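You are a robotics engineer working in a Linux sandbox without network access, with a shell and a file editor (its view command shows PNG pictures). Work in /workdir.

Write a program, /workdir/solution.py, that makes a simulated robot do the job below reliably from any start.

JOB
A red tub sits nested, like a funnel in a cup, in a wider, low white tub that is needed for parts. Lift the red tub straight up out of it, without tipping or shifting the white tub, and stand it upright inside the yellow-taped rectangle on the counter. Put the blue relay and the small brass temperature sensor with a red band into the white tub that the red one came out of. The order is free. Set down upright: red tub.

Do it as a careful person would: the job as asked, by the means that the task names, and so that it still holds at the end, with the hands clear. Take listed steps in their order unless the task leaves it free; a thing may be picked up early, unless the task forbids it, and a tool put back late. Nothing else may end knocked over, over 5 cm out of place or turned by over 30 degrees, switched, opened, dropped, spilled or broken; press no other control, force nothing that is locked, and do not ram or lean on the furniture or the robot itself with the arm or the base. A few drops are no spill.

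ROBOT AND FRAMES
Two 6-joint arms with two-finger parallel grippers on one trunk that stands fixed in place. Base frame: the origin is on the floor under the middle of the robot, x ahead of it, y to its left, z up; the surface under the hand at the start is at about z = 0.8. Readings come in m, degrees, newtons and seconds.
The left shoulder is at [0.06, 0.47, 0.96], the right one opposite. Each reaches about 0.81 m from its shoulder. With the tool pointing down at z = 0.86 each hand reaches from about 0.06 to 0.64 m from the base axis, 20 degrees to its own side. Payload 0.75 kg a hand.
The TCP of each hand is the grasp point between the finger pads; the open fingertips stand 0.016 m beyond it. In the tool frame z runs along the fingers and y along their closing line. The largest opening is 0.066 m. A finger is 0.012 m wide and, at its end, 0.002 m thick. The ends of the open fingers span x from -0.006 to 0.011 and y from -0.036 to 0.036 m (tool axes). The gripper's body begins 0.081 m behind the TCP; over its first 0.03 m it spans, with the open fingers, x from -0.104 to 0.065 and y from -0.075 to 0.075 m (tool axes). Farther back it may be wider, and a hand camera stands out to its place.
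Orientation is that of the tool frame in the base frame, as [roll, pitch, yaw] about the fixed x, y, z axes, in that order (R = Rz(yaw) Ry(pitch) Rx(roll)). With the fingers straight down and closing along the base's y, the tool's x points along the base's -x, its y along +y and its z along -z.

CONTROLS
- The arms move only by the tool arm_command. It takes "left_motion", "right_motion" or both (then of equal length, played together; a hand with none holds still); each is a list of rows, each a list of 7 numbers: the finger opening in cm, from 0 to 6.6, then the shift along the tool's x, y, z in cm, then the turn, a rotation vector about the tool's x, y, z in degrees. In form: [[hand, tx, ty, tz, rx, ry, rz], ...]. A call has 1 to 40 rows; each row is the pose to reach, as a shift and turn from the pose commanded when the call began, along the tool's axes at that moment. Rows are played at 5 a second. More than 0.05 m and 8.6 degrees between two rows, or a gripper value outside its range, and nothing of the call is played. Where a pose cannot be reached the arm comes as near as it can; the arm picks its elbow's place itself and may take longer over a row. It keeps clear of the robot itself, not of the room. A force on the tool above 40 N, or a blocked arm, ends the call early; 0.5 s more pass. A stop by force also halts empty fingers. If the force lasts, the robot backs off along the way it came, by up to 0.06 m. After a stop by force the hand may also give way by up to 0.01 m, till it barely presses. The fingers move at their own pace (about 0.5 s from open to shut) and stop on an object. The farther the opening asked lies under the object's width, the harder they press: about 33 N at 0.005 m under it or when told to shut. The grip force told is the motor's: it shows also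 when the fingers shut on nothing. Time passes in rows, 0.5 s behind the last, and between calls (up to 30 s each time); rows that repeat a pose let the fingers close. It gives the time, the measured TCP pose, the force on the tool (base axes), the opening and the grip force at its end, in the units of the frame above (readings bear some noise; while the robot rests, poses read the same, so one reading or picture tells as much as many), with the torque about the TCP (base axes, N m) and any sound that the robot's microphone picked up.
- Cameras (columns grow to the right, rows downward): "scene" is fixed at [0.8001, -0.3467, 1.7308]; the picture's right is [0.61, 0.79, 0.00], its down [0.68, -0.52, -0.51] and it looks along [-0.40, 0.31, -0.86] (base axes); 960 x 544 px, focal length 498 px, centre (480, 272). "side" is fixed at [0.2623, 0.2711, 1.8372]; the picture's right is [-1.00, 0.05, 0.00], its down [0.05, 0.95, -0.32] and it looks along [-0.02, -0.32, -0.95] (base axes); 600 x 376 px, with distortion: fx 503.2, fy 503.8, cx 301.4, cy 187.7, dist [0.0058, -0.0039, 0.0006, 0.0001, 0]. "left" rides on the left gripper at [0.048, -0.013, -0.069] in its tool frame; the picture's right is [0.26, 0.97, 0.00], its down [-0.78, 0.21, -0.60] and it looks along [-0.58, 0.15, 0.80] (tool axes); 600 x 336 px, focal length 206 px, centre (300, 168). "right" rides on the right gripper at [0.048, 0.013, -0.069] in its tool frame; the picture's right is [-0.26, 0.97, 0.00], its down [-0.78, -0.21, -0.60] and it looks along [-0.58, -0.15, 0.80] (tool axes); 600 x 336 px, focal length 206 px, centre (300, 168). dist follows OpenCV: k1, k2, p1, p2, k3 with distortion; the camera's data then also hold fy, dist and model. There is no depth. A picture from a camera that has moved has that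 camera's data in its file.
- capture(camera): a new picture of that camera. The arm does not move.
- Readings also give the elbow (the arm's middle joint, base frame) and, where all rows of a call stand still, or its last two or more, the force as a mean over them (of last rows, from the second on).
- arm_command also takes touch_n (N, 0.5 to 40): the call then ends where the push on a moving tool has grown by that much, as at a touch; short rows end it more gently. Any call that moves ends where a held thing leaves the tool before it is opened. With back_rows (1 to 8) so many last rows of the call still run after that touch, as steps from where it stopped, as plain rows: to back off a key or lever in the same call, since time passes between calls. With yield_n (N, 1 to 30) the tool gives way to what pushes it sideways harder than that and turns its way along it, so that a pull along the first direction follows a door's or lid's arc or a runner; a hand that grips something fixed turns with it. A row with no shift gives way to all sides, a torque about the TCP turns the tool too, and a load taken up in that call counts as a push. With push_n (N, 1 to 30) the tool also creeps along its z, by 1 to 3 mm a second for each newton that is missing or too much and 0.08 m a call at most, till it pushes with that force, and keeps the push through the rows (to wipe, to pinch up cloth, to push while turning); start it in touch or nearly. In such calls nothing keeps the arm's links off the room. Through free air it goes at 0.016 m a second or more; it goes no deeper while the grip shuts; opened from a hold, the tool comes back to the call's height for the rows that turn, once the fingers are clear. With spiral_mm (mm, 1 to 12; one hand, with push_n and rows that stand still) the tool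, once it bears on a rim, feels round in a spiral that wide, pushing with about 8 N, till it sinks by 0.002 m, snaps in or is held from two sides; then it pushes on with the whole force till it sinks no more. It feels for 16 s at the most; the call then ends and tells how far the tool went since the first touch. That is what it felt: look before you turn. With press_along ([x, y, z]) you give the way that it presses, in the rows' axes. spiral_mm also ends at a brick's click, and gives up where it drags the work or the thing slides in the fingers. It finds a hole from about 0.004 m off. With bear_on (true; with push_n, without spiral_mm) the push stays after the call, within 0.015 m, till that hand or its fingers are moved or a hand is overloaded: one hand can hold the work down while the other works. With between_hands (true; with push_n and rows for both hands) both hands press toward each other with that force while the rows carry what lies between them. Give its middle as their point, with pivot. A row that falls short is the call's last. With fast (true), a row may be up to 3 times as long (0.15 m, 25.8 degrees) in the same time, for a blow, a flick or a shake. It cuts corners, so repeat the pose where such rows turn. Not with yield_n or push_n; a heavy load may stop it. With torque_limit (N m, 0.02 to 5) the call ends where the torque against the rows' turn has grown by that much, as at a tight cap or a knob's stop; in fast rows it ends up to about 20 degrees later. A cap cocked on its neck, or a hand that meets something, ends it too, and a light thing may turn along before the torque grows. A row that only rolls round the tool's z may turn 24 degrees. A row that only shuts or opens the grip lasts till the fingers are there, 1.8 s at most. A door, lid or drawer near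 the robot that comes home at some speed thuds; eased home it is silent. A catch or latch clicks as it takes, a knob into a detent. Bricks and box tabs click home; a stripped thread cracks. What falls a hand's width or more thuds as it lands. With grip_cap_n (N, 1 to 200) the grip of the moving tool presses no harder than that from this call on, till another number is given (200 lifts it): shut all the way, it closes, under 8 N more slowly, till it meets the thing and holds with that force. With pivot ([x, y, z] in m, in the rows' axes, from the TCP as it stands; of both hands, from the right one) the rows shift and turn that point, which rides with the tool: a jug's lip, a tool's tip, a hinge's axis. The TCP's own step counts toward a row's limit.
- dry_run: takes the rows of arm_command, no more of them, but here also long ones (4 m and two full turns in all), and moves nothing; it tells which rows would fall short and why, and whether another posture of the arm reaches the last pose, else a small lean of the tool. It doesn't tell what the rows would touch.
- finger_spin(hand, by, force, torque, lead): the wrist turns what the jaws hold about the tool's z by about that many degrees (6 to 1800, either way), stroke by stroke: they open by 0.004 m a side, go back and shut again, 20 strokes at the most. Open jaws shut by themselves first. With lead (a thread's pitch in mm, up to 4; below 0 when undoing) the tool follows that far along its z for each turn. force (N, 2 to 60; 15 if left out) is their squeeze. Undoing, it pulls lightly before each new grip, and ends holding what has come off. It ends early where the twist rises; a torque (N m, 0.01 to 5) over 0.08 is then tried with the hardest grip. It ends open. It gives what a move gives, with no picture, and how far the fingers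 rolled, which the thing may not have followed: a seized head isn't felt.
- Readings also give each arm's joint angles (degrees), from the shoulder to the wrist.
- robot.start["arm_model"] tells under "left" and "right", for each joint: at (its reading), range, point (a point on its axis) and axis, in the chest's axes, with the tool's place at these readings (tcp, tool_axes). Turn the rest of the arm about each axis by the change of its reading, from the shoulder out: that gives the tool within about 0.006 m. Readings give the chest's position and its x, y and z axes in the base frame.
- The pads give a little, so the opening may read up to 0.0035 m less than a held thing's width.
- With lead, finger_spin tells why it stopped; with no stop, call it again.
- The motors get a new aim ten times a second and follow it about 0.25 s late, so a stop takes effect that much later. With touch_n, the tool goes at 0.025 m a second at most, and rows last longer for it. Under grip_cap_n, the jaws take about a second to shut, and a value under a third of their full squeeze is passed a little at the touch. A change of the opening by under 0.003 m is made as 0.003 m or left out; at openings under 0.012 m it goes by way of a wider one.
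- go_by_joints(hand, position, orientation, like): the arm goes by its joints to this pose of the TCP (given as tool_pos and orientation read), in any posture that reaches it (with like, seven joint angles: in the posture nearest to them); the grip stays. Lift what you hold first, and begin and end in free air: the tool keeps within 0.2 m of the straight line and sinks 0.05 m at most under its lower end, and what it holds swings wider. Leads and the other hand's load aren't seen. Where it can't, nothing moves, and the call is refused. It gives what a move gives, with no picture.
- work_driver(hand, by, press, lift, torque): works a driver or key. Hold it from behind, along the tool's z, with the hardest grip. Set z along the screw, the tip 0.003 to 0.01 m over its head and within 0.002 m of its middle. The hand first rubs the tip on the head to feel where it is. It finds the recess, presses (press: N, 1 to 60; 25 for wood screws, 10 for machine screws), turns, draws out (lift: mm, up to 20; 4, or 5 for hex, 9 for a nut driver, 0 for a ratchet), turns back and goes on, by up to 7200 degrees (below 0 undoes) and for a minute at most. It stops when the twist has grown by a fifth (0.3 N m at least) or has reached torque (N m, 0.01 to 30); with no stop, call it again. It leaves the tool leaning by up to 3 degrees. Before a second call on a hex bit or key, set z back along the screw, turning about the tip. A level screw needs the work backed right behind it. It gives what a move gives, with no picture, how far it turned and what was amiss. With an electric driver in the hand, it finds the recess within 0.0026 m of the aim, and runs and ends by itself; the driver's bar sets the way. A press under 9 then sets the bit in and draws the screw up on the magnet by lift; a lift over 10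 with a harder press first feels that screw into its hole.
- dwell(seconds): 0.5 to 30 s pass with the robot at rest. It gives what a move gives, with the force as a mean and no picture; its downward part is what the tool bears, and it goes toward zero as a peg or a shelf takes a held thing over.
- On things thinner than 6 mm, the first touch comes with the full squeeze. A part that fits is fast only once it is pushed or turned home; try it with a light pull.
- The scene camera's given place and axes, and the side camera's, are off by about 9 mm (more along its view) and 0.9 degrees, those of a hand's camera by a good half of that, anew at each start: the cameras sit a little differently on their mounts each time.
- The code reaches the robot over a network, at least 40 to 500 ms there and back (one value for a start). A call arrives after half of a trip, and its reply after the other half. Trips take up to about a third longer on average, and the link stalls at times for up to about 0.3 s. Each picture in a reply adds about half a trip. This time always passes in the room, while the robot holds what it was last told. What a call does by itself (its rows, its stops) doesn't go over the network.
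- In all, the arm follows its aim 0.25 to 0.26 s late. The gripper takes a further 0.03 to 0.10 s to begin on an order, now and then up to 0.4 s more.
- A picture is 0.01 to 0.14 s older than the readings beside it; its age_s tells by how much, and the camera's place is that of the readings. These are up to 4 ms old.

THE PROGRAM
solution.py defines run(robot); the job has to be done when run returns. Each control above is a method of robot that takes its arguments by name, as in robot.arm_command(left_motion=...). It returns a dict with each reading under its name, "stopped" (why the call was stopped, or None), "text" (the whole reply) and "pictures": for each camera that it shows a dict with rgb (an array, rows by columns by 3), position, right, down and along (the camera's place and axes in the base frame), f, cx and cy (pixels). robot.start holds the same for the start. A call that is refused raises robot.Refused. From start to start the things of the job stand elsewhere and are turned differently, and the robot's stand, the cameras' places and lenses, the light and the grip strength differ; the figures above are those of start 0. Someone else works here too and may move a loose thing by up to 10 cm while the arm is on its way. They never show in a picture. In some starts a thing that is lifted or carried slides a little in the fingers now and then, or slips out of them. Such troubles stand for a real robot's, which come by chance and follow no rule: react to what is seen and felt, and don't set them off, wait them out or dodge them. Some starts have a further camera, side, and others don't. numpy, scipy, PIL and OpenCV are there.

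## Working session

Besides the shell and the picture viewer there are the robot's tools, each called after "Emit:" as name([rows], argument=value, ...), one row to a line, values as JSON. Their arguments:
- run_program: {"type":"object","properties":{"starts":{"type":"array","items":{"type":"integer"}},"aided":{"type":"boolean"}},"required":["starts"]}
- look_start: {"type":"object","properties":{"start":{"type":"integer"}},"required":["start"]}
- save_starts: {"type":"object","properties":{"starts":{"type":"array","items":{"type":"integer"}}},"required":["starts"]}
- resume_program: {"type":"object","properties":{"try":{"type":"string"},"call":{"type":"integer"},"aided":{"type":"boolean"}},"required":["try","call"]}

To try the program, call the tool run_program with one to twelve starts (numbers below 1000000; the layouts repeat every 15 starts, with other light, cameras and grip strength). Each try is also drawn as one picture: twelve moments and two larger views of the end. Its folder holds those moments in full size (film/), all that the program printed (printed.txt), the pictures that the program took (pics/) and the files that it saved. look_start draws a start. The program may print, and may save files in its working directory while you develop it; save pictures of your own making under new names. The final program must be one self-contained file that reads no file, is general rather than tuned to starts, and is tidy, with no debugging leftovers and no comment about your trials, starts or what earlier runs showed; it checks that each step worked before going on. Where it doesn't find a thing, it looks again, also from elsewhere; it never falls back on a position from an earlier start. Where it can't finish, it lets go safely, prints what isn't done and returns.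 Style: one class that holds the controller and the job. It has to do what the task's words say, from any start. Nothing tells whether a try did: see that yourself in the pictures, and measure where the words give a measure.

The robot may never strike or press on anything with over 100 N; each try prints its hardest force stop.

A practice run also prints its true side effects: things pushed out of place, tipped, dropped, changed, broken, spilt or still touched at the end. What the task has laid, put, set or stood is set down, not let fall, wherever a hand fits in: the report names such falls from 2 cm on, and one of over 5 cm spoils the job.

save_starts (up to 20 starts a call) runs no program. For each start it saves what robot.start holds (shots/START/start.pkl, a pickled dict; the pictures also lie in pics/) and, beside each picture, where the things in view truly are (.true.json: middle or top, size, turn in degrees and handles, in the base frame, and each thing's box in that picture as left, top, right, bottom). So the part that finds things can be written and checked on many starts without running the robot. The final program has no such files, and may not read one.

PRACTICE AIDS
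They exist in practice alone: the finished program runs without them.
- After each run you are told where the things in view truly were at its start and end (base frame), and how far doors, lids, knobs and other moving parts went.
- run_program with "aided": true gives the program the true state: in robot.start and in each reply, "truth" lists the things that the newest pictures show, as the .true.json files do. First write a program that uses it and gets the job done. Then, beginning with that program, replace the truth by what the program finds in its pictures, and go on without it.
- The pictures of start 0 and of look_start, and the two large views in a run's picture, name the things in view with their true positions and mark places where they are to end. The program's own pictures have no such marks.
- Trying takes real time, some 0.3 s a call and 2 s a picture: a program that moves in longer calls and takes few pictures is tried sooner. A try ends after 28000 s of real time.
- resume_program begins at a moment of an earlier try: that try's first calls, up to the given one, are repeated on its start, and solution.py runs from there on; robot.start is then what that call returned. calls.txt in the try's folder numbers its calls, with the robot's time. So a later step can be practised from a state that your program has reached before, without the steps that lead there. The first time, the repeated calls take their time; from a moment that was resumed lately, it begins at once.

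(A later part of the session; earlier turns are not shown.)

```bash
cd /workdir; cat > summ.py <<'E'
import pickle,json,glob,sys,os
for s in range(20):
    d=pickle.load(open(f'shots/{s}/start.pkl','rb'))
    th={}
    for f in glob.glob(f'shots/{s}/pics/*.true.json'):
        for t in json.load(open(f))['things']:
            if t['name']!='cable lug': th[t['name']]=t
            else: th.setdefault('cable lug',t)
    print('== start',s,list(d['pictures']), 'L',d['left_tool_pos'],d['left_orientation'],'R',d['right_tool_pos'],d['right_orientation'],'scene',d['pictures']['scene']['position'],d['pictures']['scene']['f'], d['pictures']['left']['f'],d['chest position'])
    for n,t in th.items():
        print('   ',n,{k:v for k,v in t.items() if k not in('name','box')})
E
python3 summ.py
```

```text
== start 0 ['scene', 'right', 'left', 'side'] L [0.3258, 0.1385, 1.0529] [179.5, -0.4, -180.0] R [0.3092, -0.1736, 1.1076] [-179.6, -0.3, 180.0] scene [ 0.8001 -0.3467  1.7308] 497.8 205.6 [0.0002, 0.0001, 0.96]
    tub of nuts {'centre': [0.4, -0.1, 0.846], 'size': [0.074, 0.072, 0.085], 'yaw': -90.0, 'tilt': 0, 'foot_top_z': [0.804, 0.889]}
    packing area {'top': [0.545, -0.26, 0.8], 'size': [0.25, 0.18], 'yaw': -90.0}
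    relay {'centre': [0.225, 0.055, 0.813], 'size': [0.028, 0.037, 0.026], 'yaw': 82.0, 'tilt': 0, 'foot_top_z': [0.8, 0.826]}
    plastic tub {'centre': [0.4, -0.1, 0.833], 'size': [0.098, 0.096, 0.067], 'yaw': -90.0, 'tilt': 0, 'foot_top_z': [0.8, 0.867]}
    temperature sensor {'centre': [0.428, 0.167, 0.809], 'size': [0.021, 0.044, 0.018], 'yaw': 3.0, 'tilt': 0, 'foot_top_z': [0.8, 0.818]}
    cable lug {'centre': [0.522, 0.229, 0.815], 'size': [0.039, 0.017, 0.008], 'yaw': 172.0, 'tilt': 50, 'foot_top_z': [0.803, 0.827]}
    control module M 52 {'centre': [0.535, 0.05, 0.813], 'size': [0.088, 0.07, 0.026], 'yaw': -84.0, 'tilt': 0, 'foot_top_z': [0.8, 0.826]}
== start 1 ['scene', 'right', 'left', 'side'] L [0.2848, 0.0545, 1.0517] [179.3, -0.5, 180.0] R [0.2863, -0.2088, 1.1248] [-179.5, -0.6, -180.0] scene [ 0.3204 -1.0379  1.8114] 747.3 205.6 [0.0001, 0.0001, 0.9601]
    tub of nuts {'centre': [0.5, -0.1, 0.846], 'size': [0.074, 0.072, 0.085], 'yaw': -90.0, 'tilt': 0, 'foot_top_z': [0.804, 0.889]}
    packing area {'top': [0.645, -0.26, 0.8], 'size': [0.25, 0.18], 'yaw': -90.0}
    relay {'centre': [0.386, -0.099, 0.813], 'size': [0.028, 0.037, 0.026], 'yaw': 41.0, 'tilt': 0, 'foot_top_z': [0.8, 0.826]}
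    plastic tub {'centre': [0.5, -0.1, 0.833], 'size': [0.098, 0.096, 0.067], 'yaw': -90.0, 'tilt': 0, 'foot_top_z': [0.8, 0.867]}
    temperature sensor {'centre': [0.47, 0.1, 0.809], 'size': [0.021, 0.044, 0.018], 'yaw': -138.0, 'tilt': 0, 'foot_top_z': [0.8, 0.818]}
    control module M 52 {'centre': [0.635, 0.05, 0.813], 'size': [0.088, 0.07, 0.026], 'yaw': -84.0, 'tilt': 0, 'foot_top_z': [0.8, 0.826]}
    cable lug {'centre': [0.618, 0.239, 0.807], 'size': [0.039, 0.017, 0.008], 'yaw': 96.0, 'tilt': 28, 'foot_top_z': [0.797, 0.818]}
== start 2 ['scene', 'right', 'left', 'side'] L [0.333, 0.1221, 1.0523] [179.3, -0.4, -180.0] R [0.2997, -0.1876, 1.0888] [-179.6, -0.5, -179.9] scene [ 0.2227 -0.8826  1.4321] 747.3 205.6 [0.0, -0.0001, 0.9599]
    tub of nuts {'centre': [0.45, -0.1, 0.846], 'size': [0.074, 0.072, 0.085], 'yaw': -90.0, 'tilt': 0, 'foot_top_z': [0.804, 0.889]}
    packing area {'top': [0.595, -0.26, 0.8], 'size': [0.25, 0.18], 'yaw': -90.0}
    relay {'centre': [0.429, 0.139, 0.813], 'size': [0.028, 0.037, 0.026], 'yaw': 99.0, 'tilt': 0, 'foot_top_z': [0.8, 0.826]}
    plastic tub {'centre': [0.45, -0.1, 0.833], 'size': [0.098, 0.096, 0.067], 'yaw': -90.0, 'tilt': 0, 'foot_top_z': [0.8, 0.867]}
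    temperature sensor {'centre': [0.306, 0.024, 0.809], 'size': [0.021, 0.044, 0.018], 'yaw': 107.0, 'tilt': 0, 'foot_top_z': [0.8, 0.818]}
    control module M 52 {'centre': [0.585, 0.05, 0.813], 'size': [0.088, 0.07, 0.026], 'yaw': -84.0, 'tilt': 0, 'foot_top_z': [0.8, 0.826]}
    cable lug {'centre': [0.572, 0.229, 0.815], 'size': [0.039, 0.017, 0.008], 'yaw': 172.0, 'tilt': 50, 'foot_top_z': [0.803, 0.827]}
== start 3 ['scene', 'right', 'left', 'side'] L [0.2839, 0.0607, 1.0521] [179.2, -0.3, 179.9] R [0.318, -0.1555, 1.082] [-179.4, -0.5, -179.9] scene [0.5029 0.5545 1.5546] 747.3 205.6 [-0.0, 0.0, 0.9601]
    tub of nuts {'centre': [0.5, -0.1, 0.846], 'size': [0.074, 0.072, 0.085], 'yaw': -90.0, 'tilt': 0, 'foot_top_z': [0.804, 0.889]}
    packing area {'top': [0.645, -0.26, 0.8], 'size': [0.25, 0.18], 'yaw': -90.0}
    relay {'centre': [0.398, 0.109, 0.813], 'size': [0.028, 0.037, 0.026], 'yaw': -96.0, 'tilt': 0, 'foot_top_z': [0.8, 0.826]}
    plastic tub {'centre': [0.5, -0.1, 0.833], 'size': [0.098, 0.096, 0.067], 'yaw': -90.0, 'tilt': 0, 'foot_top_z': [0.8, 0.867]}
    temperature sensor {'centre': [0.551, 0.033, 0.809], 'size': [0.021, 0.044, 0.018], 'yaw': 136.0, 'tilt': 0, 'foot_top_z': [0.8, 0.818]}
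    control module M 52 {'centre': [0.635, 0.05, 0.813], 'size': [0.088, 0.07, 0.026], 'yaw': -84.0, 'tilt': 0, 'foot_top_z': [0.8, 0.826]}
== start 4 ['scene', 'right', 'left', 'side'] L [0.287, 0.0467, 1.0831] [179.2, -0.3, 179.9] R [0.3882, -0.2434, 1.0531] [-179.5, -0.5, -179.9] scene [0.4947 0.5397 1.4277] 747.3 205.6 [0.0001, -0.0, 0.9601]
    tub of nuts {'centre': [0.4, -0.1, 0.846], 'size': [0.074, 0.072, 0.085], 'yaw': -90.0, 'tilt': 0, 'foot_top_z': [0.804, 0.889]}
    packing area {'top': [0.545, -0.26, 0.8], 'size': [0.25, 0.18], 'yaw': -90.0}
    relay {'centre': [0.595, -0.093, 0.813], 'size': [0.028, 0.037, 0.026], 'yaw': -70.0, 'tilt': 0, 'foot_top_z': [0.8, 0.826]}
    plastic tub {'centre': [0.4, -0.1, 0.833], 'size': [0.098, 0.096, 0.067], 'yaw': -90.0, 'tilt': 0, 'foot_top_z': [0.8, 0.867]}
    temperature sensor {'centre': [0.462, 0.014, 0.809], 'size': [0.021, 0.044, 0.018], 'yaw': -25.0, 'tilt': 0, 'foot_top_z': [0.8, 0.818]}
    control module M 52 {'centre': [0.535, 0.05, 0.813], 'size': [0.088, 0.07, 0.026], 'yaw': -84.0, 'tilt': 0, 'foot_top_z': [0.8, 0.826]}
    goods-in pad {'centre': [0.545, -0.47, 0.804], 'size': [0.105, 0.148, 0.008], 'yaw': 180.0, 'tilt': 0, 'foot_top_z': [0.8, 0.808]}
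    weighing tub {'centre': [0.69, -0.2, 0.843], 'size': [0.074, 0.072, 0.085], 'yaw': -90.0, 'tilt': 0, 'foot_top_z': [0.8, 0.885]}
    cable lug {'centre': [0.522, 0.229, 0.815], 'size': [0.039, 0.017, 0.008], 'yaw': 172.0, 'tilt': 50, 'foot_top_z': [0.803, 0.827]}
    mailer tuck flap {'centre': [0.675, -0.449, 0.838], 'moves': 'turns', 'axis': [0.0, 1.0, 0.0], 'pivot': [0.677, -0.45, 0.861], 'now': 0.5, 'shut_open': [-17.0, 90.0]}
    mailer tab {'centre': [0.672, -0.47, 0.85], 'handles': [[0.664, -0.47, 0.857]], 'moves': 'turns', 'axis': [0.0, -1.0, 0.0], 'pivot': [0.67, -0.47, 0.833], 'now': 0.0, 'shut_open': [0.0, 150.0]}
== start 5 ['scene', 'right', 'left', 'side'] L [0.3339, 0.1197, 1.0516] [179.3, -0.5, 179.9] R [0.3415, -0.2429, 1.104] [-179.5, -0.5, 180.0] scene [0.6148 0.5289 1.5857] 747.3 205.6 [-0.0, -0.0001, 0.9601]
    tub of nuts {'centre': [0.4, -0.1, 0.846], 'size': [0.074, 0.072, 0.085], 'yaw': -90.0, 'tilt': 0, 'foot_top_z': [0.804, 0.889]}
    packing area {'top': [0.545, -0.26, 0.8], 'size': [0.25, 0.18], 'yaw': -90.0}
    relay {'centre': [0.317, -0.074, 0.813], 'size': [0.028, 0.037, 0.026], 'yaw': 144.0, 'tilt': 0, 'foot_top_z': [0.8, 0.826]}
    plastic tub {'centre': [0.4, -0.1, 0.833], 'size': [0.098, 0.096, 0.067], 'yaw': -90.0, 'tilt': 0, 'foot_top_z': [0.8, 0.867]}
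    temperature sensor {'centre': [0.397, 0.166, 0.809], 'size': [0.021, 0.044, 0.018], 'yaw': 99.0, 'tilt': 0, 'foot_top_z': [0.8, 0.818]}
    control module M 52 {'centre': [0.535, 0.05, 0.813], 'size': [0.088, 0.07, 0.026], 'yaw': -84.0, 'tilt': 0, 'foot_top_z': [0.8, 0.826]}
    cable lug {'centre': [0.522, 0.229, 0.815], 'size': [0.039, 0.017, 0.008], 'yaw': 172.0, 'tilt': 50, 'foot_top_z': [0.803, 0.827]}
== start 6 ['scene', 'right', 'left', 'side'] L [0.2907, 0.004, 1.0512] [179.2, -0.3, 180.0] R [0.2705, -0.2292, 1.1446] [-179.7, -0.3, -180.0] scene [ 0.4212 -1.0339  1.8973] 747.3 205.6 [0.0, -0.0001, 0.9602]
    tub of nuts {'centre': [0.4, -0.15, 0.846], 'size': [0.074, 0.072, 0.085], 'yaw': -90.0, 'tilt': 0, 'foot_top_z': [0.804, 0.889]}
    packing area {'top': [0.545, -0.31, 0.8], 'size': [0.25, 0.18], 'yaw': -90.0}
    relay {'centre': [0.223, -0.103, 0.813], 'size': [0.028, 0.037, 0.026], 'yaw': 6.0, 'tilt': 0, 'foot_top_z': [0.8, 0.826]}
    plastic tub {'centre': [0.4, -0.15, 0.833], 'size': [0.098, 0.096, 0.067], 'yaw': -90.0, 'tilt': 0, 'foot_top_z': [0.8, 0.867]}
    temperature sensor {'centre': [0.356, -0.004, 0.809], 'size': [0.021, 0.044, 0.018], 'yaw': 32.0, 'tilt': 0, 'foot_top_z': [0.8, 0.818]}
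    control module M 52 {'centre': [0.535, 0.0, 0.813], 'size': [0.088, 0.07, 0.026], 'yaw': -84.0, 'tilt': 0, 'foot_top_z': [0.8, 0.826]}
    cable lug {'centre': [0.522, 0.179, 0.815], 'size': [0.039, 0.017, 0.008], 'yaw': 172.0, 'tilt': 50, 'foot_top_z': [0.803, 0.827]}
== start 7 ['scene', 'right', 'left', 'side'] L [0.2807, 0.0745, 1.0521] [179.2, -0.3, 179.9] R [0.2997, -0.19, 1.0836] [-179.3, -0.4, -179.9] scene [ 0.6585 -0.7065  1.5535] 568.4 205.6 [-0.0, -0.0001, 0.96]
    tub of nuts {'centre': [0.4, -0.1, 0.846], 'size': [0.074, 0.072, 0.085], 'yaw': -90.0, 'tilt': 0, 'foot_top_z': [0.804, 0.889]}
    packing area {'top': [0.545, -0.26, 0.8], 'size': [0.25, 0.18], 'yaw': -90.0}
    relay {'centre': [0.388, 0.053, 0.813], 'size': [0.028, 0.037, 0.026], 'yaw': -129.0, 'tilt': 0, 'foot_top_z': [0.8, 0.826]}
    plastic tub {'centre': [0.4, -0.1, 0.833], 'size': [0.098, 0.096, 0.067], 'yaw': -90.0, 'tilt': 0, 'foot_top_z': [0.8, 0.867]}
    temperature sensor {'centre': [0.398, 0.123, 0.809], 'size': [0.021, 0.044, 0.018], 'yaw': 62.0, 'tilt': 0, 'foot_top_z': [0.8, 0.818]}
    control module M 52 {'centre': [0.535, 0.05, 0.813], 'size': [0.088, 0.07, 0.026], 'yaw': -84.0, 'tilt': 0, 'foot_top_z': [0.8, 0.826]}
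    cable lug {'centre': [0.522, 0.229, 0.815], 'size': [0.039, 0.017, 0.008], 'yaw': 172.0, 'tilt': 50, 'foot_top_z': [0.803, 0.827]}
== start 8 ['scene', 'right', 'left', 'side'] L [0.2742, 0.0954, 1.1119] [179.4, -0.4, 179.9] R [0.319, -0.1528, 1.0524] [-179.5, -0.7, -180.0] scene [ 0.4645 -0.7982  1.5768] 687.8 205.6 [0.0001, 0.0001, 0.96]
    tub of nuts {'centre': [0.45, -0.1, 0.846], 'size': [0.074, 0.072, 0.085], 'yaw': -90.0, 'tilt': 0, 'foot_top_z': [0.804, 0.889]}
    packing area {'top': [0.595, -0.26, 0.8], 'size': [0.25, 0.18], 'yaw': -90.0}
    relay {'centre': [0.645, -0.093, 0.813], 'size': [0.028, 0.037, 0.026], 'yaw': -70.0, 'tilt': 0, 'foot_top_z': [0.8, 0.826]}
    plastic tub {'centre': [0.45, -0.1, 0.833], 'size': [0.098, 0.096, 0.067], 'yaw': -90.0, 'tilt': 0, 'foot_top_z': [0.8, 0.867]}
    temperature sensor {'centre': [0.481, 0.116, 0.809], 'size': [0.021, 0.044, 0.018], 'yaw': -164.0, 'tilt': 0, 'foot_top_z': [0.8, 0.818]}
    control module M 52 {'centre': [0.585, 0.05, 0.813], 'size': [0.088, 0.07, 0.026], 'yaw': -84.0, 'tilt': 0, 'foot_top_z': [0.8, 0.826]}
    cable lug {'centre': [0.572, 0.229, 0.815], 'size': [0.039, 0.017, 0.008], 'yaw': 172.0, 'tilt': 50, 'foot_top_z': [0.803, 0.827]}
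== start 9 ['scene', 'right', 'left', 'side'] L [0.3301, 0.1286, 1.0529] [179.4, -0.4, 179.9] R [0.3159, -0.1593, 1.0527] [-179.4, -0.5, -179.9] scene [ 0.7849 -0.7552  1.4669] 587.3 205.6 [0.0001, 0.0001, 0.9601]
    tub of nuts {'centre': [0.45, -0.1, 0.846], 'size': [0.074, 0.072, 0.085], 'yaw': -90.0, 'tilt': 0, 'foot_top_z': [0.804, 0.889]}
    packing area {'top': [0.595, -0.26, 0.8], 'size': [0.25, 0.18], 'yaw': -90.0}
    relay {'centre': [0.342, 0.099, 0.813], 'size': [0.028, 0.037, 0.026], 'yaw': 7.0, 'tilt': 0, 'foot_top_z': [0.8, 0.826]}
    plastic tub {'centre': [0.45, -0.1, 0.833], 'size': [0.098, 0.096, 0.067], 'yaw': -90.0, 'tilt': 0, 'foot_top_z': [0.8, 0.867]}
    temperature sensor {'centre': [0.501, 0.032, 0.809], 'size': [0.021, 0.044, 0.018], 'yaw': -175.0, 'tilt': 0, 'foot_top_z': [0.8, 0.818]}
    control module M 52 {'centre': [0.585, 0.05, 0.813], 'size': [0.088, 0.07, 0.026], 'yaw': -84.0, 'tilt': 0, 'foot_top_z': [0.8, 0.826]}
    cable lug {'centre': [0.572, 0.229, 0.815], 'size': [0.039, 0.017, 0.008], 'yaw': 172.0, 'tilt': 50, 'foot_top_z': [0.803, 0.827]}
== start 10 ['scene', 'right', 'left', 'side'] L [0.2825, 0.0668, 1.0519] [179.2, -0.4, 179.9] R [0.3373, -0.2479, 1.0801] [-179.6, -0.5, -180.0] scene [ 0.3516 -1.2039  1.6136] 747.3 205.6 [-0.0001, 0.0, 0.9599]
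    tub of nuts {'centre': [0.4, -0.1, 0.846], 'size': [0.074, 0.072, 0.085], 'yaw': -90.0, 'tilt': 0, 'foot_top_z': [0.804, 0.889]}
    packing area {'top': [0.545, -0.26, 0.8], 'size': [0.25, 0.18], 'yaw': -90.0}
    relay {'centre': [0.595, -0.093, 0.813], 'size': [0.028, 0.037, 0.026], 'yaw': -70.0, 'tilt': 0, 'foot_top_z': [0.8, 0.826]}
    plastic tub {'centre': [0.4, -0.1, 0.833], 'size': [0.098, 0.096, 0.067], 'yaw': -90.0, 'tilt': 0, 'foot_top_z': [0.8, 0.867]}
    temperature sensor {'centre': [0.28, 0.119, 0.809], 'size': [0.021, 0.044, 0.018], 'yaw': 142.0, 'tilt': 0, 'foot_top_z': [0.8, 0.818]}
    control module M 52 {'centre': [0.535, 0.05, 0.813], 'size': [0.088, 0.07, 0.026], 'yaw': -84.0, 'tilt': 0, 'foot_top_z': [0.8, 0.826]}
    cable lug {'centre': [0.522, 0.229, 0.815], 'size': [0.039, 0.017, 0.008], 'yaw': 172.0, 'tilt': 50, 'foot_top_z': [0.803, 0.827]}
    goods-in pad {'centre': [0.545, -0.47, 0.804], 'size': [0.105, 0.148, 0.008], 'yaw': 180.0, 'tilt': 0, 'foot_top_z': [0.8, 0.808]}
== start 11 ['scene', 'right', 'left', 'side'] L [0.2843, 0.0584, 1.0528] [179.4, -0.4, 179.8] R [0.3385, -0.2459, 1.054] [-179.6, -0.4, -179.9] scene [0.2945 0.5043 1.5892] 747.3 205.6 [0.0, 0.0, 0.9599]
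    tub of nuts {'centre': [0.45, -0.15, 0.846], 'size': [0.074, 0.072, 0.085], 'yaw': -90.0, 'tilt': 0, 'foot_top_z': [0.804, 0.889]}
    packing area {'top': [0.595, -0.31, 0.8], 'size': [0.25, 0.18], 'yaw': -90.0}
    relay {'centre': [0.645, -0.143, 0.813], 'size': [0.028, 0.037, 0.026], 'yaw': -70.0, 'tilt': 0, 'foot_top_z': [0.8, 0.826]}
    plastic tub {'centre': [0.45, -0.15, 0.833], 'size': [0.098, 0.096, 0.067], 'yaw': -90.0, 'tilt': 0, 'foot_top_z': [0.8, 0.867]}
    temperature sensor {'centre': [0.336, 0.053, 0.809], 'size': [0.021, 0.044, 0.018], 'yaw': -160.0, 'tilt': 0, 'foot_top_z': [0.8, 0.818]}
    control module M 52 {'centre': [0.585, 0.0, 0.813], 'size': [0.088, 0.07, 0.026], 'yaw': -84.0, 'tilt': 0, 'foot_top_z': [0.8, 0.826]}
    cable lug {'centre': [0.572, 0.179, 0.815], 'size': [0.039, 0.017, 0.008], 'yaw': 172.0, 'tilt': 50, 'foot_top_z': [0.803, 0.827]}
== start 12 ['scene', 'right', 'left', 'side'] L [0.2772, 0.0869, 1.1016] [179.3, -0.4, 179.9] R [0.3155, -0.1615, 1.1104] [-179.5, -0.4, 179.9] scene [ 0.8277 -0.7161  1.4225] 578.0 205.6 [-0.0, 0.0001, 0.96]
    tub of nuts {'centre': [0.4, -0.1, 0.846], 'size': [0.074, 0.072, 0.085], 'yaw': -90.0, 'tilt': 0, 'foot_top_z': [0.804, 0.889]}
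    packing area {'top': [0.545, -0.26, 0.8], 'size': [0.25, 0.18], 'yaw': -90.0}
    relay {'centre': [0.595, -0.093, 0.813], 'size': [0.028, 0.037, 0.026], 'yaw': -70.0, 'tilt': 0, 'foot_top_z': [0.8, 0.826]}
    plastic tub {'centre': [0.4, -0.1, 0.833], 'size': [0.098, 0.096, 0.067], 'yaw': -90.0, 'tilt': 0, 'foot_top_z': [0.8, 0.867]}
    temperature sensor {'centre': [0.372, 0.109, 0.809], 'size': [0.021, 0.044, 0.018], 'yaw': 64.0, 'tilt': 0, 'foot_top_z': [0.8, 0.818]}
    control module M 52 {'centre': [0.535, 0.05, 0.813], 'size': [0.088, 0.07, 0.026], 'yaw': -84.0, 'tilt': 0, 'foot_top_z': [0.8, 0.826]}
    cable lug {'centre': [0.522, 0.229, 0.815], 'size': [0.039, 0.017, 0.008], 'yaw': 172.0, 'tilt': 50, 'foot_top_z': [0.803, 0.827]}
== start 13 ['scene', 'right', 'left', 'side'] L [0.2822, 0.0692, 1.0791] [179.3, -0.4, 180.0] R [0.297, -0.1932, 1.1121] [-179.5, -0.4, -179.9] scene [ 0.8805 -0.3855  1.6833] 509.6 205.6 [-0.0001, 0.0, 0.9601]
    tub of nuts {'centre': [0.45, -0.1, 0.846], 'size': [0.074, 0.072, 0.085], 'yaw': -90.0, 'tilt': 0, 'foot_top_z': [0.804, 0.889]}
    packing area {'top': [0.595, -0.26, 0.8], 'size': [0.25, 0.18], 'yaw': -90.0}
    relay {'centre': [0.293, 0.051, 0.813], 'size': [0.028, 0.037, 0.026], 'yaw': -65.0, 'tilt': 0, 'foot_top_z': [0.8, 0.826]}
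    plastic tub {'centre': [0.45, -0.1, 0.833], 'size': [0.098, 0.096, 0.067], 'yaw': -90.0, 'tilt': 0, 'foot_top_z': [0.8, 0.867]}
    temperature sensor {'centre': [0.325, 0.102, 0.809], 'size': [0.021, 0.044, 0.018], 'yaw': -77.0, 'tilt': 0, 'foot_top_z': [0.8, 0.818]}
    control module M 52 {'centre': [0.585, 0.05, 0.813], 'size': [0.088, 0.07, 0.026], 'yaw': -84.0, 'tilt': 0, 'foot_top_z': [0.8, 0.826]}
    cable lug {'centre': [0.572, 0.229, 0.815], 'size': [0.039, 0.017, 0.008], 'yaw': 172.0, 'tilt': 50, 'foot_top_z': [0.803, 0.827]}
== start 14 ['scene', 'right', 'left', 'side'] L [0.2857, 0.0498, 1.0742] [179.1, -0.5, 179.9] R [0.4249, -0.3822, 1.0533] [-180.0, -0.6, 180.0] scene [ 0.8057 -0.6064  1.6663] 552.2 205.6 [-0.0001, -0.0, 0.96]
    tub of nuts {'centre': [0.5, -0.15, 0.846], 'size': [0.074, 0.072, 0.085], 'yaw': -90.0, 'tilt': 0, 'foot_top_z': [0.804, 0.889]}
    packing area {'top': [0.645, -0.31, 0.8], 'size': [0.25, 0.18], 'yaw': -90.0}
    relay {'centre': [0.695, -0.143, 0.813], 'size': [0.028, 0.037, 0.026], 'yaw': -70.0, 'tilt': 0, 'foot_top_z': [0.8, 0.826]}
    plastic tub {'centre': [0.5, -0.15, 0.833], 'size': [0.098, 0.096, 0.067], 'yaw': -90.0, 'tilt': 0, 'foot_top_z': [0.8, 0.867]}
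    temperature sensor {'centre': [0.539, 0.026, 0.809], 'size': [0.021, 0.044, 0.018], 'yaw': -51.0, 'tilt': 0, 'foot_top_z': [0.8, 0.818]}
    goods-in pad {'centre': [0.645, -0.52, 0.804], 'size': [0.105, 0.148, 0.008], 'yaw': 180.0, 'tilt': 0, 'foot_top_z': [0.8, 0.808]}
    mailer tab {'centre': [0.772, -0.52, 0.85], 'handles': [[0.765, -0.52, 0.857]], 'moves': 'turns', 'axis': [0.0, -1.0, 0.0], 'pivot': [0.771, -0.52, 0.833], 'now': 0.0, 'shut_open': [0.0, 150.0]}
    mailer tuck flap {'centre': [0.775, -0.499, 0.838], 'moves': 'turns', 'axis': [0.0, 1.0, 0.0], 'pivot': [0.777, -0.5, 0.861], 'now': 0.5, 'shut_open': [-17.0, 90.0]}
    control module M 52 {'centre': [0.635, 0.0, 0.813], 'size': [0.088, 0.07, 0.026], 'yaw': -84.0, 'tilt': 0, 'foot_top_z': [0.8, 0.826]}
    weighing tub {'centre': [0.79, -0.25, 0.843], 'size': [0.074, 0.072, 0.085], 'yaw': -90.0, 'tilt': 0, 'foot_top_z': [0.8, 0.885]}
    cable lug {'centre': [0.618, 0.189, 0.807], 'size': [0.039, 0.017, 0.008], 'yaw': 96.0, 'tilt': 28, 'foot_top_z': [0.797, 0.818]}
== start 15 ['scene', 'right', 'left', 'side'] L [0.3253, 0.14, 1.053] [179.5, -0.5, 180.0] R [0.376, -0.2539, 1.0786] [-179.6, -0.5, 180.0] scene [0.6307 0.7701 1.8641] 747.3 205.6 [0.0001, -0.0001, 0.9599]
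    tub of nuts {'centre': [0.4, -0.1, 0.846], 'size': [0.074, 0.072, 0.085], 'yaw': -90.0, 'tilt': 0, 'foot_top_z': [0.804, 0.889]}
    packing area {'top': [0.545, -0.26, 0.8], 'size': [0.25, 0.18], 'yaw': -90.0}
    relay {'centre': [0.225, 0.055, 0.813], 'size': [0.028, 0.037, 0.026], 'yaw': 82.0, 'tilt': 0, 'foot_top_z': [0.8, 0.826]}
    plastic tub {'centre': [0.4, -0.1, 0.833], 'size': [0.098, 0.096, 0.067], 'yaw': -90.0, 'tilt': 0, 'foot_top_z': [0.8, 0.867]}
    temperature sensor {'centre': [0.428, 0.167, 0.809], 'size': [0.021, 0.044, 0.018], 'yaw': 3.0, 'tilt': 0, 'foot_top_z': [0.8, 0.818]}
    cable lug {'centre': [0.522, 0.229, 0.815], 'size': [0.039, 0.017, 0.008], 'yaw': 172.0, 'tilt': 50, 'foot_top_z': [0.803, 0.827]}
    control module M 52 {'centre': [0.535, 0.05, 0.813], 'size': [0.088, 0.07, 0.026], 'yaw': -84.0, 'tilt': 0, 'foot_top_z': [0.8, 0.826]}
== start 16 ['scene', 'right', 'left', 'side'] L [0.2864, 0.0463, 1.0514] [179.2, -0.5, -180.0] R [0.3539, -0.2226, 1.079] [-179.7, -0.7, 179.9] scene [0.734  0.4214 1.6251] 747.3 205.6 [0.0001, -0.0001, 0.96]
    tub of nuts {'centre': [0.5, -0.1, 0.846], 'size': [0.074, 0.072, 0.085], 'yaw': -90.0, 'tilt': 0, 'foot_top_z': [0.804, 0.889]}
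    packing area {'top': [0.645, -0.26, 0.8], 'size': [0.25, 0.18], 'yaw': -90.0}
    relay {'centre': [0.695, -0.093, 0.813], 'size': [0.028, 0.037, 0.026], 'yaw': -70.0, 'tilt': 0, 'foot_top_z': [0.8, 0.826]}
    plastic tub {'centre': [0.5, -0.1, 0.833], 'size': [0.098, 0.096, 0.067], 'yaw': -90.0, 'tilt': 0, 'foot_top_z': [0.8, 0.867]}
    temperature sensor {'centre': [0.47, 0.101, 0.809], 'size': [0.021, 0.044, 0.018], 'yaw': -138.0, 'tilt': 0, 'foot_top_z': [0.8, 0.818]}
    control module M 52 {'centre': [0.635, 0.05, 0.813], 'size': [0.088, 0.07, 0.026], 'yaw': -84.0, 'tilt': 0, 'foot_top_z': [0.8, 0.826]}
== start 17 ['scene', 'right', 'left', 'side'] L [0.2765, 0.089, 1.1023] [179.3, -0.4, 180.0] R [0.2995, -0.1883, 1.0945] [-179.6, -0.5, -179.9] scene [ 0.2873 -0.8421  1.5127] 747.3 205.6 [0.0, -0.0001, 0.9599]
    tub of nuts {'centre': [0.45, -0.1, 0.846], 'size': [0.074, 0.072, 0.085], 'yaw': -90.0, 'tilt': 0, 'foot_top_z': [0.804, 0.889]}
    packing area {'top': [0.595, -0.26, 0.8], 'size': [0.25, 0.18], 'yaw': -90.0}
    relay {'centre': [0.429, 0.139, 0.813], 'size': [0.028, 0.037, 0.026], 'yaw': 99.0, 'tilt': 0, 'foot_top_z': [0.8, 0.826]}
    plastic tub {'centre': [0.45, -0.1, 0.833], 'size': [0.098, 0.096, 0.067], 'yaw': -90.0, 'tilt': 0, 'foot_top_z': [0.8, 0.867]}
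    temperature sensor {'centre': [0.306, 0.024, 0.809], 'size': [0.021, 0.044, 0.018], 'yaw': 107.0, 'tilt': 0, 'foot_top_z': [0.8, 0.818]}
    control module M 52 {'centre': [0.585, 0.05, 0.813], 'size': [0.088, 0.07, 0.026], 'yaw': -84.0, 'tilt': 0, 'foot_top_z': [0.8, 0.826]}
    cable lug {'centre': [0.572, 0.229, 0.815], 'size': [0.039, 0.017, 0.008], 'yaw': 172.0, 'tilt': 50, 'foot_top_z': [0.803, 0.827]}
== start 18 ['scene', 'right', 'left', 'side'] L [0.279, 0.0807, 1.052] [179.3, -0.3, 180.0] R [0.3228, -0.1448, 1.0522] [-179.4, -0.6, -179.8] scene [ 0.341  -0.7821  1.5727] 747.3 205.6 [0.0001, -0.0001, 0.9601]
    tub of nuts {'centre': [0.5, -0.1, 0.846], 'size': [0.074, 0.072, 0.085], 'yaw': -90.0, 'tilt': 0, 'foot_top_z': [0.804, 0.889]}
    packing area {'top': [0.645, -0.26, 0.8], 'size': [0.25, 0.18], 'yaw': -90.0}
    relay {'centre': [0.695, -0.093, 0.813], 'size': [0.028, 0.037, 0.026], 'yaw': -70.0, 'tilt': 0, 'foot_top_z': [0.8, 0.826]}
    plastic tub {'centre': [0.5, -0.1, 0.833], 'size': [0.098, 0.096, 0.067], 'yaw': -90.0, 'tilt': 0, 'foot_top_z': [0.8, 0.867]}
    temperature sensor {'centre': [0.551, 0.033, 0.809], 'size': [0.021, 0.044, 0.018], 'yaw': 136.0, 'tilt': 0, 'foot_top_z': [0.8, 0.818]}
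    control module M 52 {'centre': [0.635, 0.05, 0.813], 'size': [0.088, 0.07, 0.026], 'yaw': -84.0, 'tilt': 0, 'foot_top_z': [0.8, 0.826]}
    cable lug {'centre': [0.618, 0.239, 0.807], 'size': [0.039, 0.017, 0.008], 'yaw': 96.0, 'tilt': 28, 'foot_top_z': [0.797, 0.818]}
== start 19 ['scene', 'right', 'left', 'side'] L [0.2763, 0.0896, 1.0752] [179.3, -0.4, 179.9] R [0.3481, -0.2323, 1.053] [-179.5, -0.5, -179.9] scene [ 0.6832 -0.6576  1.5923] 568.3 205.6 [-0.0, 0.0001, 0.9599]
    tub of nuts {'centre': [0.4, -0.1, 0.846], 'size': [0.074, 0.072, 0.085], 'yaw': -90.0, 'tilt': 0, 'foot_top_z': [0.804, 0.889]}
    packing area {'top': [0.545, -0.26, 0.8], 'size': [0.25, 0.18], 'yaw': -90.0}
    relay {'centre': [0.595, -0.093, 0.813], 'size': [0.028, 0.037, 0.026], 'yaw': -70.0, 'tilt': 0, 'foot_top_z': [0.8, 0.826]}
    plastic tub {'centre': [0.4, -0.1, 0.833], 'size': [0.098, 0.096, 0.067], 'yaw': -90.0, 'tilt': 0, 'foot_top_z': [0.8, 0.867]}
    temperature sensor {'centre': [0.462, 0.014, 0.809], 'size': [0.021, 0.044, 0.018], 'yaw': -24.0, 'tilt': 0, 'foot_top_z': [0.8, 0.818]}
    control module M 52 {'centre': [0.535, 0.05, 0.813], 'size': [0.088, 0.07, 0.026], 'yaw': -84.0, 'tilt': 0, 'foot_top_z': [0.8, 0.826]}
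    cable lug {'centre': [0.522, 0.229, 0.815], 'size': [0.039, 0.017, 0.008], 'yaw': 172.0, 'tilt': 50, 'foot_top_z': [0.803, 0.827]}
    goods-in pad {'centre': [0.545, -0.47, 0.804], 'size': [0.105, 0.148, 0.008], 'yaw': 180.0, 'tilt': 0, 'foot_top_z': [0.8, 0.808]}
    weighing tub {'centre': [0.69, -0.2, 0.843], 'size': [0.074, 0.072, 0.085], 'yaw': -90.0, 'tilt': 0, 'foot_top_z': [0.8, 0.885]}
```

```bash
cd /workdir; cat > mont.py <<'E'
import pickle,numpy as np,cv2,sys
for k,rng in enumerate([range(0,4),range(4,8),range(8,12),range(12,16)]):
    ims=[pickle.load(open(f'shots/{s}/start.pkl','rb'))['pictures']['scene']['rgb'] for s in rng]
    m=np.vstack([np.hstack(ims[:2]),np.hstack(ims[2:])])
    cv2.imwrite(f'pics/m{k}.png',m[...,::-1])
E
python3 mont.py
```

```text
(no output)
```

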